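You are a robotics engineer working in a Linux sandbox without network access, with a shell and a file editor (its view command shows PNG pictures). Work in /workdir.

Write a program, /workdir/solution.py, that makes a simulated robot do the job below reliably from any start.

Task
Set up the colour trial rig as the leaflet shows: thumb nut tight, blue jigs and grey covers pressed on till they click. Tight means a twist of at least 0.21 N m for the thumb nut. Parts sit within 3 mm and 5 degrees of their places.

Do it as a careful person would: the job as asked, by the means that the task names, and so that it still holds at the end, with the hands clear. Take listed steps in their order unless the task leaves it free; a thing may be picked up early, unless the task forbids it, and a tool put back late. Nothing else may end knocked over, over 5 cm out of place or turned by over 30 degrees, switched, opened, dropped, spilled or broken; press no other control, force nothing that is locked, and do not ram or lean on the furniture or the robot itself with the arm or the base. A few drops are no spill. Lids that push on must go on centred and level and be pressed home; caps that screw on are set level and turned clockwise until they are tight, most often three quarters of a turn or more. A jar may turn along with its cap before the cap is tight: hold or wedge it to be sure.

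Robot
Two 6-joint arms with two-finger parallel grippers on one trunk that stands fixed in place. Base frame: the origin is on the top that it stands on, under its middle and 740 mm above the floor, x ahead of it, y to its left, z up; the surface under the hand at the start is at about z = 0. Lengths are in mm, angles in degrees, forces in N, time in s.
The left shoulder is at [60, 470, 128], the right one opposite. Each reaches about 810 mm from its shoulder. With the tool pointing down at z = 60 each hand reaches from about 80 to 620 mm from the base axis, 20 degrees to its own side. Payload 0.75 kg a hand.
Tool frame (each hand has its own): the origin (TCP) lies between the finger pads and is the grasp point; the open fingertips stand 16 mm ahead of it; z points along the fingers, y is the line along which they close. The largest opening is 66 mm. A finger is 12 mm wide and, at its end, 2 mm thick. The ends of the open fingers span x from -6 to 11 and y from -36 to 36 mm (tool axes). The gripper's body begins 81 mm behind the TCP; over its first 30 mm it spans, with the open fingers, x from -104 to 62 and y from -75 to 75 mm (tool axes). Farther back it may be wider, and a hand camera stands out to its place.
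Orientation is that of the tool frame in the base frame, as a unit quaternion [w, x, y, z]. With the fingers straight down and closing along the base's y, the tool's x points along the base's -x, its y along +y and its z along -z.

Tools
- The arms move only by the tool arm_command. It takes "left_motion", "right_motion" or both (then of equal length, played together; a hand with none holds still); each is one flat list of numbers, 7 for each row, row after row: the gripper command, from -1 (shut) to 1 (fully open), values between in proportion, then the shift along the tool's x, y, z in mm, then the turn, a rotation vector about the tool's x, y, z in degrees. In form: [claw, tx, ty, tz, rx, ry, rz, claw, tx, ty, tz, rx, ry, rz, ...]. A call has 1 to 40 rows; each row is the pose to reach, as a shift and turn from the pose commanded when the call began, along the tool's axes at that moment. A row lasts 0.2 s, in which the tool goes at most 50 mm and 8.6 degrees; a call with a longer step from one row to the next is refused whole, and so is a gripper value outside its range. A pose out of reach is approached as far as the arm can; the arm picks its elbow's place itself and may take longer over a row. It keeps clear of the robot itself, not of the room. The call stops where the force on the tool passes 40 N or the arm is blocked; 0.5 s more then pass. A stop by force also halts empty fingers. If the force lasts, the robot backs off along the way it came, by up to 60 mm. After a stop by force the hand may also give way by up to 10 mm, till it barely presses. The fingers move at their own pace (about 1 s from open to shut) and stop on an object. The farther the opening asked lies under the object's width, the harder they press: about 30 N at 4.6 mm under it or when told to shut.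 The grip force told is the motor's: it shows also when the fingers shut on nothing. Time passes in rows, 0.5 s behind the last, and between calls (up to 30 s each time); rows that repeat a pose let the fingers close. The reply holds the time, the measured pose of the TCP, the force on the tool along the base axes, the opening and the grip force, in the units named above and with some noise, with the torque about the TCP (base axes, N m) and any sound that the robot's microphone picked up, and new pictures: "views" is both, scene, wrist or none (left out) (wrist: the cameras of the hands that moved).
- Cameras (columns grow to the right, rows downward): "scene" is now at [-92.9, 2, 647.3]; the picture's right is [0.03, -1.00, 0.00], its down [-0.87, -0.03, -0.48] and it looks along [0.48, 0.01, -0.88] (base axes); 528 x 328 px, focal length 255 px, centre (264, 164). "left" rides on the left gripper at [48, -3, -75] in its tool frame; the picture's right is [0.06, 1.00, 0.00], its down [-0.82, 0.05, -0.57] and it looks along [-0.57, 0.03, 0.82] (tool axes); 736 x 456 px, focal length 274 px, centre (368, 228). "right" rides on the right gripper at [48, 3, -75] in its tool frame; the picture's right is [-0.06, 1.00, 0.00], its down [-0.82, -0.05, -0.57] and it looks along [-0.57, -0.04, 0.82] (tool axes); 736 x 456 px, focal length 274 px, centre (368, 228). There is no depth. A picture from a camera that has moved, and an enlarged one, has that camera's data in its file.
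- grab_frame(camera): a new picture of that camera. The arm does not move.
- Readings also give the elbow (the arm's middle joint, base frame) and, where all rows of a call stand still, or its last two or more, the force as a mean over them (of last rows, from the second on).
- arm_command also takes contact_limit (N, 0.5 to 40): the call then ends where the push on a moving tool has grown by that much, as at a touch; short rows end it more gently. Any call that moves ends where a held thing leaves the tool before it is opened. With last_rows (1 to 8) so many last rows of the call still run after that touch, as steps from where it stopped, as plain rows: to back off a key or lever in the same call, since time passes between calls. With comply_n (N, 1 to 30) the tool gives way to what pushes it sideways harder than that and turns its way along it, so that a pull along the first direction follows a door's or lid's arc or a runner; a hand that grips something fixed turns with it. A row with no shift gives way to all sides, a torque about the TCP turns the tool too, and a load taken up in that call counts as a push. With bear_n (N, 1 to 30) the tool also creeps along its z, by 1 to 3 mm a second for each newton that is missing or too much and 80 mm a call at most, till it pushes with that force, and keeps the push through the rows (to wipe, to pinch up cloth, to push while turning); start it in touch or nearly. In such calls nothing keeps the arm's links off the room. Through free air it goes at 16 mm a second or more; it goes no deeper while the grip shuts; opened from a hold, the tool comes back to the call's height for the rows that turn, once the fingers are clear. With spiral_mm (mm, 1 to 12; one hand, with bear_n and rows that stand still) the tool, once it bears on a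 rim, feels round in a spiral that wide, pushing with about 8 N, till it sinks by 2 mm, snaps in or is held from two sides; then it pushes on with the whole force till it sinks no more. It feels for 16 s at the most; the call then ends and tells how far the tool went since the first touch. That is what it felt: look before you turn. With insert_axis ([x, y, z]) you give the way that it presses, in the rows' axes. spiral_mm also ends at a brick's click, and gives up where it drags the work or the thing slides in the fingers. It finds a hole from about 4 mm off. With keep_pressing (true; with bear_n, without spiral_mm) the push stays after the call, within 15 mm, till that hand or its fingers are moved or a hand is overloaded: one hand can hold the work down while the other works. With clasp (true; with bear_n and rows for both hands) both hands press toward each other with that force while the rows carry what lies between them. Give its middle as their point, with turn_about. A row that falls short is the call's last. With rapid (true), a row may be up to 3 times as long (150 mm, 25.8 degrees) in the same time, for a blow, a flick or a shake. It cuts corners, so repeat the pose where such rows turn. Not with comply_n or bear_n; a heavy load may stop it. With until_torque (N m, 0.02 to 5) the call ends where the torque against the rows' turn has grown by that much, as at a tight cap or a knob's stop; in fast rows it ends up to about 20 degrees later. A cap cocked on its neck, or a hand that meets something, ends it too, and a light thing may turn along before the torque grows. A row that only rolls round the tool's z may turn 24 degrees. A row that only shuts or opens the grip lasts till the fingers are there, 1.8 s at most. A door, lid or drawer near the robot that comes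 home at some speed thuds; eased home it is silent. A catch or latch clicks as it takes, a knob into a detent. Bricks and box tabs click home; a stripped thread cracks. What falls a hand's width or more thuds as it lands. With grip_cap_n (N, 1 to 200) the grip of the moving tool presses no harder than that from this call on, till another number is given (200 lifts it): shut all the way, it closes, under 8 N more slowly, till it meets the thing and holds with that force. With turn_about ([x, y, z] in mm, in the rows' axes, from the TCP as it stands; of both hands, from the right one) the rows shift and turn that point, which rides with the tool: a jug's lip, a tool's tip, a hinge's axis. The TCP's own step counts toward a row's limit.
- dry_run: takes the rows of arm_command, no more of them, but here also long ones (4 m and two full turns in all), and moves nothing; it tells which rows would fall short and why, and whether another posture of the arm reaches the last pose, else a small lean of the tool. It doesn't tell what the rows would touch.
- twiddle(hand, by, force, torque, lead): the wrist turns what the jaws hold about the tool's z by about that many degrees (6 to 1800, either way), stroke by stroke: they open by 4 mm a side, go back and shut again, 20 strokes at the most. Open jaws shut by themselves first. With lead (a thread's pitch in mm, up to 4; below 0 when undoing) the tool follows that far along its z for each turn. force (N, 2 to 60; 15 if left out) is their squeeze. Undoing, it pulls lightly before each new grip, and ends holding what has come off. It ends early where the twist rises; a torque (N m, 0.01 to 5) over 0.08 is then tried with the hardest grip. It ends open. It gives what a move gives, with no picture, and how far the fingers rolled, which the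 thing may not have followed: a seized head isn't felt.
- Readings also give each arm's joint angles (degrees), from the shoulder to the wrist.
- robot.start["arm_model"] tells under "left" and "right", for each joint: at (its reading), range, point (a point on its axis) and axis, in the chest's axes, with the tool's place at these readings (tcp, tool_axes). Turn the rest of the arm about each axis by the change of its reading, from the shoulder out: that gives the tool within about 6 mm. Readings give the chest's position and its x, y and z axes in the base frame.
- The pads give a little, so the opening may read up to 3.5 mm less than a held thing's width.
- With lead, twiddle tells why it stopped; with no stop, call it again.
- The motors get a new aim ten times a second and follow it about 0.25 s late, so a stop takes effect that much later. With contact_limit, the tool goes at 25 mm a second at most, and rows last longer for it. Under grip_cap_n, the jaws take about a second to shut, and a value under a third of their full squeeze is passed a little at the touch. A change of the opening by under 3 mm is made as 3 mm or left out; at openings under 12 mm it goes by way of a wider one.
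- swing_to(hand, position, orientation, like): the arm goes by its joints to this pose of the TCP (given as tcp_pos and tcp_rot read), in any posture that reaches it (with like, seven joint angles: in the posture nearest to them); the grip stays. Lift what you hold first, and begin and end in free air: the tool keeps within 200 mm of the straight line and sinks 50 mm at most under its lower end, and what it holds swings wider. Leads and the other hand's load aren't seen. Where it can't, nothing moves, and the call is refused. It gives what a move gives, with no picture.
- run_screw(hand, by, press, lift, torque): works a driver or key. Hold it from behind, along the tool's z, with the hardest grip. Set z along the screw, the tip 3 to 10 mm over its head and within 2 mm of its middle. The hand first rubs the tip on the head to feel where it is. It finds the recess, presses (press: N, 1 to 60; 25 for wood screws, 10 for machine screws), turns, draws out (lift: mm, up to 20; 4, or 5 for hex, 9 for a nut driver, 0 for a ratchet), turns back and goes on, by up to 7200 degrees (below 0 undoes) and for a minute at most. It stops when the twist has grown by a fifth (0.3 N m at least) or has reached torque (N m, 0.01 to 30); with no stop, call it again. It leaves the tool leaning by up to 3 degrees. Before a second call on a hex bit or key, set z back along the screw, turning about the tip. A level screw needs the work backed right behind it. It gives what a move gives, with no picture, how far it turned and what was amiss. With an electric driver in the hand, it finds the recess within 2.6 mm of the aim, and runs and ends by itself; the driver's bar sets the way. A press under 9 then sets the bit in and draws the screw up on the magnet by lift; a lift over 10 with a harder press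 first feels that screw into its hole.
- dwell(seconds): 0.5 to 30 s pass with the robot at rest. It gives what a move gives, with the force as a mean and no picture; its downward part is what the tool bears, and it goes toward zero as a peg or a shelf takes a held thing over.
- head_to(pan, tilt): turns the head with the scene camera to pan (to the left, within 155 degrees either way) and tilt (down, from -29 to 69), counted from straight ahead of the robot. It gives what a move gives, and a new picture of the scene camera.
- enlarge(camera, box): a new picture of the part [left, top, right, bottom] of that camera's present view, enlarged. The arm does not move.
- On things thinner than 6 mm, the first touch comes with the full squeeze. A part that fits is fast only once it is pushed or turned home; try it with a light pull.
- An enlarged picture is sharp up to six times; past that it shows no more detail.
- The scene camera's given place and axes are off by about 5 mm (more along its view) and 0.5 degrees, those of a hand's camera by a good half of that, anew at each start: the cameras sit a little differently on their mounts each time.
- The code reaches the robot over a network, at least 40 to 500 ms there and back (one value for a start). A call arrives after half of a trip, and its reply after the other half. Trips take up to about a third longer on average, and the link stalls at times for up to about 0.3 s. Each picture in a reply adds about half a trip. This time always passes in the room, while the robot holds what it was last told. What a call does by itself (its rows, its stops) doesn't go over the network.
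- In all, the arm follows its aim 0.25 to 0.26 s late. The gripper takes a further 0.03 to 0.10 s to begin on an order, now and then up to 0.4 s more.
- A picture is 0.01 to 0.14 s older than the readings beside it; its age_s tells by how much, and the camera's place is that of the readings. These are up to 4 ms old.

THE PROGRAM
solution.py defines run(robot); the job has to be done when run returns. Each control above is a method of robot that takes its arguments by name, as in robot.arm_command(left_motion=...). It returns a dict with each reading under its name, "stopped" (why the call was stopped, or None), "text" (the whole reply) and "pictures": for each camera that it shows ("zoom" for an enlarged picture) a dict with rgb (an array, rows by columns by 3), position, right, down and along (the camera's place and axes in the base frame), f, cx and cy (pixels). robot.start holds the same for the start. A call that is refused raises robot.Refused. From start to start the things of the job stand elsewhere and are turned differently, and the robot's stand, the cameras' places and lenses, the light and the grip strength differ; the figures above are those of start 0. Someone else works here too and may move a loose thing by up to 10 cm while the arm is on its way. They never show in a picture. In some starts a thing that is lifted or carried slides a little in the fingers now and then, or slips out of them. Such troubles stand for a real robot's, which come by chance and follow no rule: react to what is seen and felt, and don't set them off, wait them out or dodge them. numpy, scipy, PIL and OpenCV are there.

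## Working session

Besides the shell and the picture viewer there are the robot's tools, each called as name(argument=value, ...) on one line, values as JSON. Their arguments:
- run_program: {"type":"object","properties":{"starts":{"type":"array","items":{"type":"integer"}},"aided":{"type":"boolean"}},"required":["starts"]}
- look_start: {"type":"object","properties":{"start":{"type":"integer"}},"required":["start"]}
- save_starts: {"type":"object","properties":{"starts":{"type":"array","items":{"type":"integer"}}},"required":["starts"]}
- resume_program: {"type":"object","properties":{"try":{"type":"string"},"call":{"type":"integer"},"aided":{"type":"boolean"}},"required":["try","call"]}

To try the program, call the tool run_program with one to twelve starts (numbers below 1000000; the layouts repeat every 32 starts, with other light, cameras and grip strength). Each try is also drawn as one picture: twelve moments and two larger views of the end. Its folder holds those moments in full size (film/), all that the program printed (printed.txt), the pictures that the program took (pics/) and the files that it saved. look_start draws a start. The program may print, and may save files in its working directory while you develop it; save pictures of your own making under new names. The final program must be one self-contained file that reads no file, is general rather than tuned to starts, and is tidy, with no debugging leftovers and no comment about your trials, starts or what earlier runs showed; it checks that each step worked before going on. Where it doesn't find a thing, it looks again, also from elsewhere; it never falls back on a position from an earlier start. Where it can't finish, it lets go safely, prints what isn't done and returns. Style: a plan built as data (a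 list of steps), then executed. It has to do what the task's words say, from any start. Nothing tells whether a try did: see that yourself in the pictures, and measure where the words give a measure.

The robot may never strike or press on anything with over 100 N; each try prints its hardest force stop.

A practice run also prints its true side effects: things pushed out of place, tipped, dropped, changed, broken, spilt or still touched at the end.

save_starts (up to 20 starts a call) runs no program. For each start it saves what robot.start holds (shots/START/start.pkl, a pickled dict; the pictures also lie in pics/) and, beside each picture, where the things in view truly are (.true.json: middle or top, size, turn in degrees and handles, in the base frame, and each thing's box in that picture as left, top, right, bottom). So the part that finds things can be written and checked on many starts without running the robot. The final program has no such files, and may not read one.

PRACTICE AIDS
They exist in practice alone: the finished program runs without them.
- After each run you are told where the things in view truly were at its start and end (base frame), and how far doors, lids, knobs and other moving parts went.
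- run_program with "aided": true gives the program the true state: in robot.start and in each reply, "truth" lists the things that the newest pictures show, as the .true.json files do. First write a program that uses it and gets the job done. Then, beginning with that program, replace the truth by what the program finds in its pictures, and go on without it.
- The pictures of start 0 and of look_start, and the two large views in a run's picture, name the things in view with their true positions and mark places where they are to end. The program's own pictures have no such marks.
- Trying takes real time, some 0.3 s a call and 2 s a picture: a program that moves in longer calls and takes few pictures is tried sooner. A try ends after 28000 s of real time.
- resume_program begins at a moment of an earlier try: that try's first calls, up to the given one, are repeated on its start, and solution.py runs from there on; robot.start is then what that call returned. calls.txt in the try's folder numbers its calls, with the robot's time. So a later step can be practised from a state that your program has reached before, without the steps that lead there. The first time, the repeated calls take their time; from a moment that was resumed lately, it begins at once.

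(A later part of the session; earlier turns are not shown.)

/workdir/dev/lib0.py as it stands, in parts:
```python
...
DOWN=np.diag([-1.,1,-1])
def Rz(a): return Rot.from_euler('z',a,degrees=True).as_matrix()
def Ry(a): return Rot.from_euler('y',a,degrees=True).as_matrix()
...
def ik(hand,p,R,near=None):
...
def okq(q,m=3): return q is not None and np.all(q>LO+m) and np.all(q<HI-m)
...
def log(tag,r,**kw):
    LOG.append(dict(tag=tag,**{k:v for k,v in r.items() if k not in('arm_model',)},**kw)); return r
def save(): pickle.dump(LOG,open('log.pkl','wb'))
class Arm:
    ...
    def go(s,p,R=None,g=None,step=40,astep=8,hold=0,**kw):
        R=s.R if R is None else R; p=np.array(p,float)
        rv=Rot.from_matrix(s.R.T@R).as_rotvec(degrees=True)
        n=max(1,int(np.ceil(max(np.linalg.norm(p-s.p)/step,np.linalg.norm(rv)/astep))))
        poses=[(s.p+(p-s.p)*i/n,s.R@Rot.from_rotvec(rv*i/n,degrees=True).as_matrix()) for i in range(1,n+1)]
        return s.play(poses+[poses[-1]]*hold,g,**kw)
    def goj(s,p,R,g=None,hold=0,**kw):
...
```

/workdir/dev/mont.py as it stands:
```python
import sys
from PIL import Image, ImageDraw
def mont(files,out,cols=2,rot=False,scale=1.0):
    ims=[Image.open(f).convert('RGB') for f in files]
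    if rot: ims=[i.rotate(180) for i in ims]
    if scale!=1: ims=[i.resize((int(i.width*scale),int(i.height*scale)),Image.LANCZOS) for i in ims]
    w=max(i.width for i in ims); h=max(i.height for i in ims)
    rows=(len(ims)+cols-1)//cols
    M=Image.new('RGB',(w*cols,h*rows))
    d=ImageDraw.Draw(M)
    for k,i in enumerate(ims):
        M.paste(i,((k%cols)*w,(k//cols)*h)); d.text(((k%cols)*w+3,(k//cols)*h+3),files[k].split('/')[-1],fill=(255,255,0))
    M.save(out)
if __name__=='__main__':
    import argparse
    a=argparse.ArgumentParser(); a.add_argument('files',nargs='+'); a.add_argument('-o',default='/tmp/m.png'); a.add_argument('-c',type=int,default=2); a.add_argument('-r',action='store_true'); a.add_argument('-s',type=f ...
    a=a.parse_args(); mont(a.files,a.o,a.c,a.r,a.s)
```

run_program(starts=[0,3], aided=true)

```text
start 0: the program ran to its end; ended at 171 s after 58 calls; force stops 0; side effects: none; picture: runs/005_start0/film.png
truly, at the start (base frame, mm): drive wheel middle [228.0, 205.0, 12.0], turned -20.0 degrees; spray shield middle [435.0, 223.0, 10.0], turned -2.0 degrees; wheel spindle middle [300.0, 390.0, 41.0], turned 118.0 degrees; drip cone middle [469.0, -65.0, 10.0], turned -49.0 degrees; wheel spindle middle [138.0, 262.0, 41.0], turned -170.0 degrees; drip cone middle [160.0, -61.0, 10.0], turned 20.0 degrees; wheel spindle middle [109.0, 98.0, 41.0], turned -74.0 degrees; drip cone middle [350.0, -211.0, 10.0], turned 166.0 degrees; wheel spindle middle [614.0, 316.0, 41.0], turned 70.0 degrees; drip cone middle [183.0, 88.0, 10.0], turned -50.0 degrees; thumb nut middle [212.0, 21.0, 8.0], turned 163.0 degrees; trial jig middle [504.0, 87.0, 8.0], turned -43.0 degrees; primed cover middle [259.0, -108.0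, 12.0], turned -170.0 degrees; trial jig middle [513.0, -449.0, 8.0], turned 133.0 degrees; primed cover middle [308.0, -461.0, 12.0], turned 0.0 degrees; trial jig middle [109.0, -179.0, 8.0], turned 68.0 degrees
truly, at the end (base frame, mm): drive wheel middle [228.0, 205.0, 12.0], turned -20.0 degrees; spray shield middle [435.0, 223.0, 10.0], turned -2.0 degrees; wheel spindle middle [300.0, 390.0, 41.0], turned 118.0 degrees; drip cone middle [469.0, -65.0, 10.0], turned -49.0 degrees; wheel spindle middle [138.0, 262.0, 41.0], turned -170.0 degrees; drip cone middle [160.0, -61.0, 10.0], turned 20.0 degrees; wheel spindle middle [109.0, 98.0, 41.0], turned -74.0 degrees; drip cone middle [350.0, -211.0, 10.0], turned 166.0 degrees; wheel spindle middle [614.0, 316.0, 41.0], turned 70.0 degrees; drip cone middle [183.0, 88.0, 10.0], turned -50.0 degrees; thumb nut middle [212.0, 21.0, 8.0], turned 163.0 degrees; trial jig middle [504.0, 87.0, 8.0], turned -43.0 degrees; primed cover middle [259.0, -108.0, 12.0], turned -170.0 degrees; trial jig middle [513.0, -449.0, 8.0], turned 133.0 degrees; primed cover middle [308.0, -461.0, 12.0], turned 0.0 degrees; trial jig middle [109.0, -179.0, 8.0], turned 68.0 degrees
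real 132.58267211914062

start 3: the program ran to its end; ended at 180 s after 58 calls; force stops 0; side effects: none; picture: runs/005_start3/film.png
truly, at the start (base frame, mm): drive wheel middle [149.0, 48.0, 12.0], turned -6.0 degrees; spray shield middle [433.0, 231.0, 10.0], turned -84.0 degrees; wheel spindle middle [254.0, 278.0, 41.0], turned 25.0 degrees; drip cone middle [238.0, 177.0, 10.0], turned 5.0 degrees; wheel spindle middle [336.0, 374.0, 41.0], turned 82.0 degrees; drip cone middle [465.0, -66.0, 10.0], turned -171.0 degrees; wheel spindle middle [546.0, 421.0, 41.0], turned -58.0 degrees; drip cone middle [473.0, 18.0, 10.0], turned 76.0 degrees; wheel spindle middle [462.0, 425.0, 41.0], turned 68.0 degrees; drip cone middle [152.0, -56.0, 10.0], turned -60.0 degrees; thumb nut middle [60.0, 85.0, 8.0], turned -102.0 degrees; trial jig middle [507.0, -310.0, 14.0], turned 69.0 degrees; primed cover middle [306.0, -137.0, 12.0], turned -98.0 degrees; trial jig middle [475.0, -147.0, 18.0], turned -82.0 degrees; primed cover middle [247.0, -477.0, 12.0], turned 71.0 degrees; trial jig middle [444.0, -363.0, 13.0], turned -37.0 degrees
truly, at the end (base frame, mm): drive wheel middle [149.0, 48.0, 12.0], turned -6.0 degrees; spray shield middle [433.0, 231.0, 10.0], turned -84.0 degrees; wheel spindle middle [254.0, 278.0, 41.0], turned 25.0 degrees; drip cone middle [238.0, 177.0, 10.0], turned 5.0 degrees; wheel spindle middle [336.0, 374.0, 41.0], turned 82.0 degrees; drip cone middle [465.0, -66.0, 10.0], turned -171.0 degrees; wheel spindle middle [546.0, 421.0, 41.0], turned -58.0 degrees; drip cone middle [473.0, 18.0, 10.0], turned 76.0 degrees; wheel spindle middle [462.0, 425.0, 41.0], turned 68.0 degrees; drip cone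 middle [152.0, -56.0, 10.0], turned -60.0 degrees; thumb nut middle [60.0, 85.0, 8.0], turned -102.0 degrees; trial jig middle [507.0, -310.0, 14.0], turned 69.0 degrees; primed cover middle [306.0, -137.0, 12.0], turned -98.0 degrees; trial jig middle [475.0, -147.0, 18.0], turned -82.0 degrees; primed cover middle [247.0, -477.0, 12.0], turned 71.0 degrees; trial jig middle [444.0, -363.0, 13.0], turned -37.0 degrees
real 130.90889811515808
```

```bash
ls /workdir/runs /workdir/runs/005*
```

```text
/workdir/runs:
002_start1
003_start0
004_start0
005_start0
005_start3

/workdir/runs/005_start0:
calls.txt
film
film.png
log.pkl
pics
printed.txt
solution.py

/workdir/runs/005_start3:
calls.txt
film
film.png
log.pkl
pics
printed.txt
solution.py
```

```bash
cd /workdir/runs/005_start0/pics; ls | grep png | tr '\n' ' '; python3 ../../../dev/mont.py 004_zoom.png -s 2.5 -c 1 -o /tmp/m1.png; python3 ../../../dev/mont.py 00[5-9]_right.png 010_right.png -o /tmp/m2.png
```

```text
000_left.png 000_right.png 000_scene.png 004_scene.png 005_zoom.png 006_right.png 008_right.png 009_right.png 010_right.png 012_right.png 013_right.png 014_right.png 016_right.png 017_right.png 019_right.png 020_right.png 022_right.png 023_right.png 024_right.png 026_right.png 027_right.png 029_right.png 030_right.png 032_right.png 033_right.png 035_right.png 036_right.png 037_right.png 039_right.png 040_right.png 042_right.png 045_left.png 047_left.png 048_left.png 049_left.png 051_left.png 052_left.png 053_left.png 055_left.png 056_left.png 058_left.png 059_left.png 061_left.png 062_left.png 063_left.png 065_left.png 066_left.png 068_left.png 069_left.png 070_left.png 072_left.png 073_left.png 075_left.png 076_left.png 077_left.png 079_left.png 080_left.png Traceback (most recent call last):
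  File "/workdir/runs/005_start0/pics/../../../dev/mont.py", line 17, in <module>
    a=a.parse_args(); mont(a.files,a.o,a.c,a.r,a.s)
                      ~~~~^^^^^^^^^^^^^^^^^^^^^^^^^
  File "/workdir/runs/005_start0/pics/../../../dev/mont.py", line 4, in mont
    ims=[Image.open(f).convert('RGB') for f in files]
         ~~~~~~~~~~^^^
    fp = builtins.open(filename, "rb")
FileNotFoundError: [Errno 2] No such file or directory: '004_zoom.png'
```

View /tmp/m1.png

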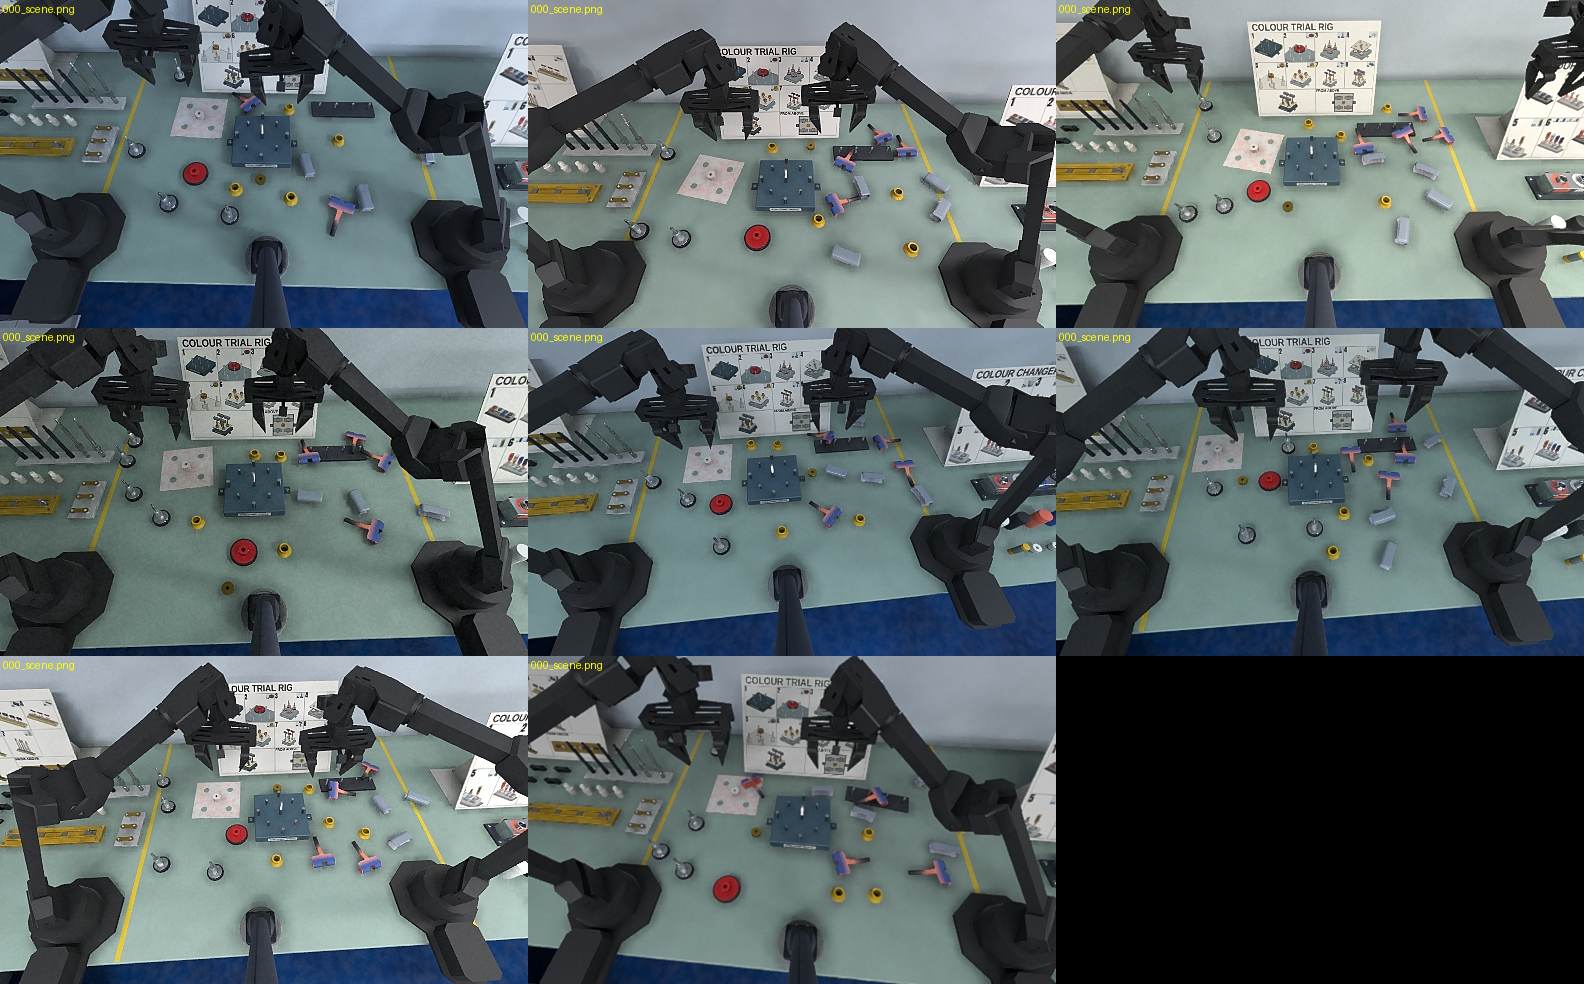

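View /tmp/m2.png

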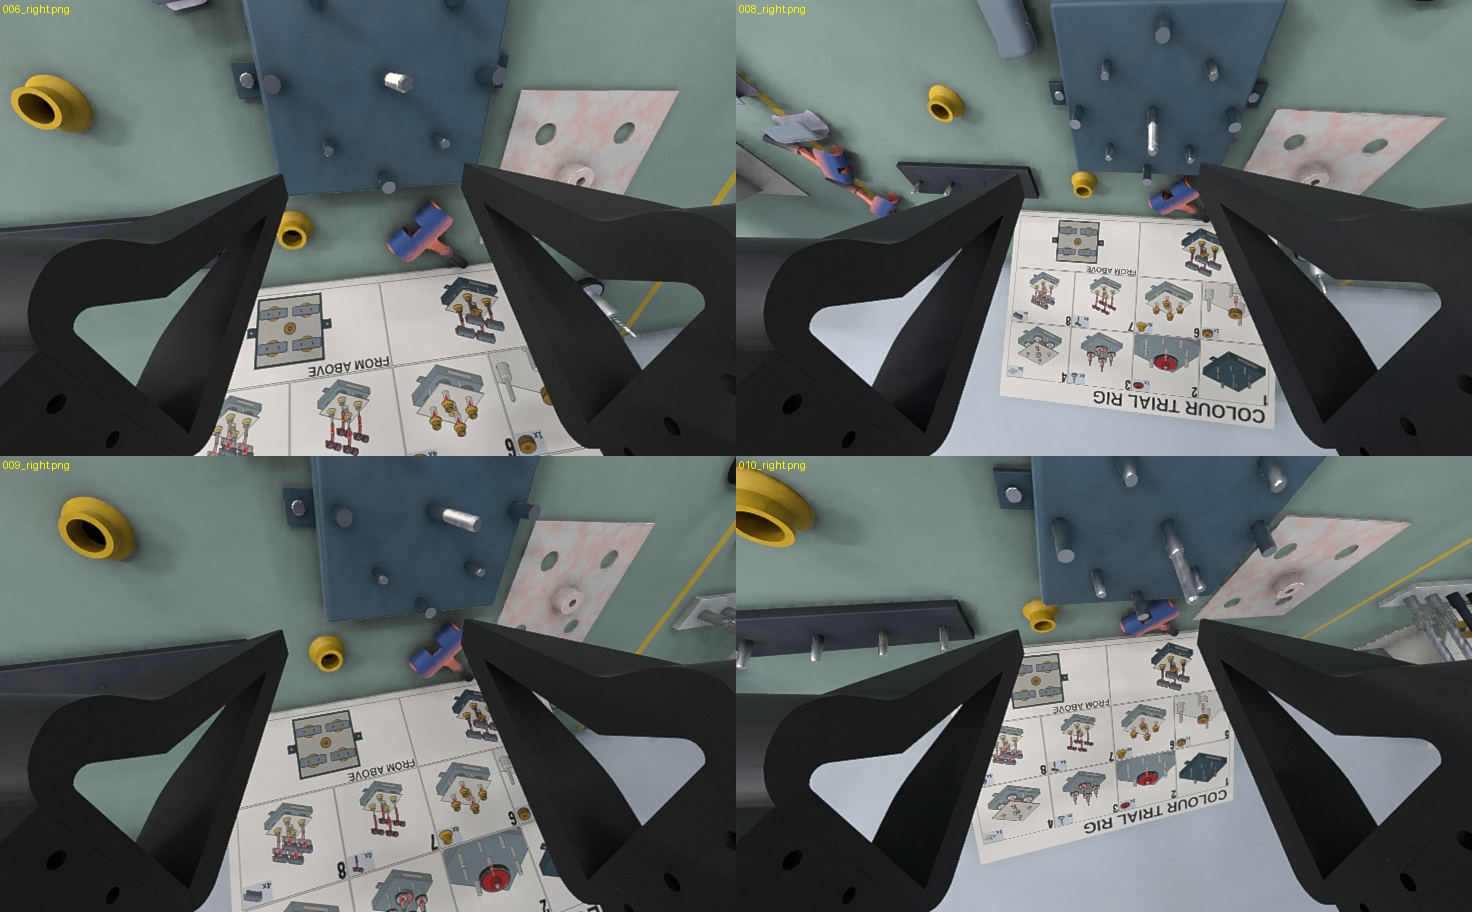

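```bash
cd /workdir/runs/005_start0/pics; python3 ../../../dev/mont.py 005_zoom.png -s 2.5 -c 1 -o /tmp/m1.png; cat 005_zoom.json
```

```text
{"position": [-88.1, -0.0, 652.2], "right": [0.0, -1.0, 0.0], "down": [-0.8382, 0.0, -0.5453], "along": [0.5453, 0.0, -0.8382], "f": 929.7, "cx": 264.0, "cy": 200.4, "age_s": 0.068}
```

View /tmp/m1.png

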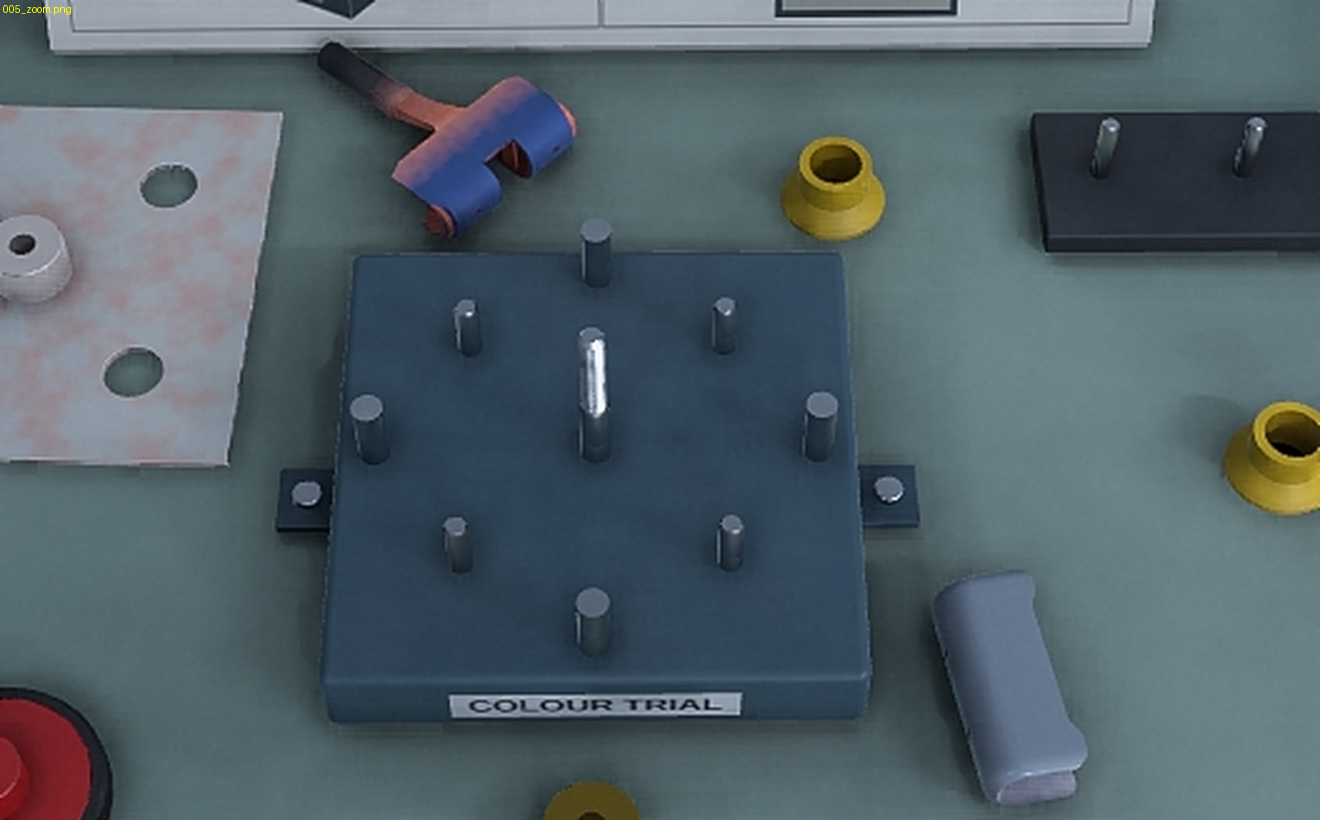

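```bash
cd /workdir; python3 - <<'EOF'
import json,numpy as np
c=json.load(open('runs/005_start0/pics/005_zoom.json'))
def ray(u,v):
    u=u/2.5;v=v/2.5
    return np.array(c['along'])+np.array(c['right'])*(u-c['cx'])/c['f']+np.array(c['down'])*(v-c['cy'])/c['f']
P=np.array(c['position'])
def at(u,v,z):
    d=ray(u,v); return P+d*(z-P[2])/d[2]
def atx(u,v,x):
    d=ray(u,v); return P+d*(x-P[0])/d[0]
print('cone',at(833,200,2), 'shield corners',at(283,112,3),at(229,465,3),'holes',at(168,185,3),at(133,371,3))
print('bottom',at(331,721,0),at(862,718,0))
x0=at(596,720,0)[0]; print('front top',atx(596,679,x0))
for z in (30,):
    print([np.round(at(*p,z),1) for p in [(353,256),(842,254),(322,680),(871,676)]])
    for b,t in [((469,346),(466,308)),((724,344),(725,304)),((459,562),(455,525)),((730,561),(731,522)),((596,449),(592,335)),((596,449),(594,405)),((597,275),(596,232)),((374,451),(366,407)),((818,449),(821,405)),((593,642),(593,602))]:
        B=at(*b,z); print(np.round(B,1),np.round(atx(*t,B[0]),1))
print('tabs',at(306,493,8),at(889,488,8),at(279,469,4),at(917,523,4))
print('rack',at(1034,113,10),at(1045,236,10),at(1045,251,0),at(1100,172,10),at(1242,171,10),atx(1108,124,at(1100,172,10)[0]))
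EOF
cat dev/lib0.py > solution.py; cat >> solution.py <<'EOF'
def proj(cam,P):
    d=np.array(P)-cam['position']; z=d@cam['along']
    return cam['cx']+cam['f']*(d@cam['right'])/z, cam['cy']+cam['f']*(d@cam['down'])/z, cam['f']/z
def zoom(robot,name,cam,P,half,tag):
    u,v,s=proj(cam,P); H,W=cam['rgb'].shape[:2]; a=max(half*s,W/12); b=a*H/W
    u=np.clip(u,a,W-a); v=np.clip(v,b,H-b)
    return log(tag,robot.enlarge(camera=name,box=[int(u-a),int(v-b),int(u+a),int(v+b)]))
def run(robot):
    import time
    t0=time.time()
    log('start',robot.start)
    L=Arm(robot,'left'); A=Arm(robot,'right')
    L.goj([200,520,300],DOWN); A.goj([200,-520,300],DOWN)
    r=log('head',robot.head_to(pan=0,tilt=57)); cam=r['pictures']['scene']
    zoom(robot,'scene',cam,[125,-210,10],120,'sz')
    zoom(robot,'scene',cam,[228,205,10],120,'sz')
    zoom(robot,'scene',cam,[138,262,40],120,'sz')
    # leaflet
    A.goj([450,-150,230],Ry(-30)@DOWN)
    r=A.go([520,50,150],Ry(-35)@DOWN,views='wrist',hold=1,tag='leaf')
    for b in ([230,20,490,180],[250,130,490,280],[250,250,490,400]): log('leafz',robot.enlarge(camera='right',box=b))
    A.go([450,-150,230],Ry(-30)@DOWN)
    r=A.go([500,-70,250],Ry(-35)@DOWN,views='wrist',hold=1,tag='leaf')
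    for b in ([280,100,460,210],[280,190,460,300]): log('leafz',robot.enlarge(camera='right',box=b))
    A.goj([300,-300,200],DOWN)
    for C,half in (([109,-179,10],75),([164,-255,12],60)):
        C=np.array(C,float)
        for yaw,tilt in [(0,30),(0,0),(0,-25),(60,-25),(120,-25),(180,-25),(-60,-25),(90,-45),(150,-45),(30,-45),(90,20),(-110,-10),(210,-25)]:
            R=Rz(yaw)@Ry(tilt)@DOWN
            along=R@np.array([-0.25,0,0.968])
            for dist in (170,200,230,260):
                p=C-along*dist-R@[48,0,-75]
                low=min((p+R@[x,y,z])[2] for x,y,z in [(0,0,16),(62,75,-81),(-104,75,-81),(75,0,-75),(75,0,-120)])
                if low>45: break
            q=ik('right',p,R)
            if not okq(q,5) or q[4]<12 or abs(q[3])>150 or low<45 or min((p+R@[x,y,z])[0] for x,y,z in [(62,75,-81),(62,-75,-81),(60,0,-200)])<20: print('skip',yaw,tilt); continue
            up=np.array([0,0,80])
            A.goj(p+up,R); r=A.go(p,R,views='wrist',hold=1,tag='part')
            zoom(robot,'right',r['pictures']['right'],C,half,'partz')
            A.go(p+up,R)
    save(); print('real',time.time()-t0)
EOF
```

```text
cone [465.76114853 -63.05010162   2.        ] shield corners [507.77808702 140.97885122   3.        ] [348.70079647 145.08537231   3.        ] holes [472.05269993 179.85895433   3.        ] [387.87445745 182.24518348   3.        ]
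bottom [253.43132491 103.75144752   0.        ] [254.49530541 -63.75192416   0.        ]
front top [253.785798    19.56753586  26.8797216 ]
[array([416.9, 105.3,  30. ]), array([417.8, -62.4,  30. ]), array([251.7, 102.8,  30. ]), array([253.1, -64.2,  30. ])]
[378.4  63.8  30. ] [378.4  63.3  50.6]
[379.2 -21.4  30. ] [379.2 -21.2  51.7]
[293.8  63.1  30. ] [293.8  62.8  51.6]
[294.2 -22.   30. ] [294.2 -21.7  52.8]
[336.8  20.7  30. ] [336.8  20.5  91. ]
[336.8  20.7  30. ] [336.8  20.8  54.6]
[408.6  21.5  30. ] [408.6  21.3  52.8]
[336.   92.6  30. ] [336.   92.6  54.6]
[336.8 -51.2  30. ] [336.8 -50.8  54.6]
[265.   20.6  30. ] [265.   20.   54.1]
tabs [334.15405255 117.31864915   8.        ] [336.13804252 -75.99917253   8.        ] [346.40963814 127.91189684   4.        ] [324.91470336 -84.98563871   4.        ]
rack [ 500.85797371 -138.3055533    10.        ] [ 442.24871774 -137.07905305   10.        ] [ 443.54973744 -138.58510752    0.        ] [ 472.18989594 -159.75281078   10.        ] [ 472.66710457 -211.37456462   10.        ] [ 472.18989594 -158.5243826    35.57969433]
```

run_program(starts=[0])

```text
start 0: the program ran to its end; ended at 134 s after 88 calls; force stops 0; side effects: none; picture: runs/006_start0/film.png
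truly, at the start (base frame, mm): drive wheel middle [228.0, 205.0, 12.0], turned -20.0 degrees; spray shield middle [435.0, 223.0, 10.0], turned -2.0 degrees; wheel spindle middle [300.0, 390.0, 41.0], turned 118.0 degrees; drip cone middle [469.0, -65.0, 10.0], turned -49.0 degrees; wheel spindle middle [138.0, 262.0, 41.0], turned -170.0 degrees; drip cone middle [160.0, -61.0, 10.0], turned 20.0 degrees; wheel spindle middle [109.0, 98.0, 41.0], turned -74.0 degrees; drip cone middle [350.0, -211.0, 10.0], turned 166.0 degrees; wheel spindle middle [614.0, 316.0, 41.0], turned 70.0 degrees; drip cone middle [183.0, 88.0, 10.0], turned -50.0 degrees; thumb nut middle [212.0, 21.0, 8.0], turned 163.0 degrees; trial jig middle [504.0, 87.0, 8.0], turned -43.0 degrees; primed cover middle [259.0, -108.0, 12.0], turned -170.0 degrees; trial jig middle [513.0, -449.0, 8.0], turned 133.0 degrees; primed cover middle [308.0, -461.0, 12.0], turned 0.0 degrees; trial jig middle [109.0, -179.0, 8.0], turned 68.0 degrees
truly, at the end (base frame, mm): drive wheel middle [228.0, 205.0, 12.0], turned -20.0 degrees; spray shield middle [435.0, 223.0, 10.0], turned -2.0 degrees; wheel spindle middle [300.0, 390.0, 41.0], turned 118.0 degrees; drip cone middle [469.0, -65.0, 10.0], turned -49.0 degrees; wheel spindle middle [138.0, 262.0, 41.0], turned -170.0 degrees; drip cone middle [160.0, -61.0, 10.0], turned 20.0 degrees; wheel spindle middle [109.0, 98.0, 41.0], turned -74.0 degrees; drip cone middle [350.0, -211.0, 10.0], turned 166.0 degrees; wheel spindle middle [614.0, 316.0, 41.0], turned 70.0 degrees; drip cone middle [183.0, 88.0, 10.0], turned -50.0 degrees; thumb nut middle [212.0, 21.0, 8.0], turned 163.0 degrees; trial jig middle [504.0, 87.0, 8.0], turned -43.0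 degrees; primed cover middle [259.0, -108.0, 12.0], turned -170.0 degrees; trial jig middle [513.0, -449.0, 8.0], turned 133.0 degrees; primed cover middle [308.0, -461.0, 12.0], turned 0.0 degrees; trial jig middle [109.0, -179.0, 8.0], turned 68.0 degrees
STOP leaf None ['right hand out of reach, approached as far as the arm can: row 5 (row 5: the arm is stretched; short by 28.0 mm and 1.0 degrees)']
skip 0 -25
skip 60 -25
skip -60 -25
skip 30 -45
skip -110 -10
skip 0 -25
skip 30 -45
skip -110 -10
real 101.74683499336243
```

```bash
cd /workdir; python3 - <<'EOF'
import pickle
from PIL import Image
import sys; sys.path.insert(0,'dev')
from mont import mont
L=pickle.load(open('runs/006_start0/log.pkl','rb'))
import os; os.makedirs('/tmp/p',exist_ok=True)
F={}
for i,e in enumerate(L):
    for c,p in (e.get('pictures') or {}).items():
        f=f'/tmp/p/{i}_{e["tag"]}.png'; Image.fromarray(p['rgb']).save(f); F.setdefault(e['tag'],[]).append(f)
print({k:len(v) for k,v in F.items()})
mont(F['leafz']+F['leaf'][:1],'/tmp/m1.png',2,True)
mont(F['partz'][:8],'/tmp/m2.png',2,True)
mont(F['partz'][8:],'/tmp/m3.png',3,True,0.75)
EOF
```

```text
{'start': 3, 'head': 1, 'sz': 3, 'leaf': 2, 'leafz': 5, 'part': 18, 'partz': 18}
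```

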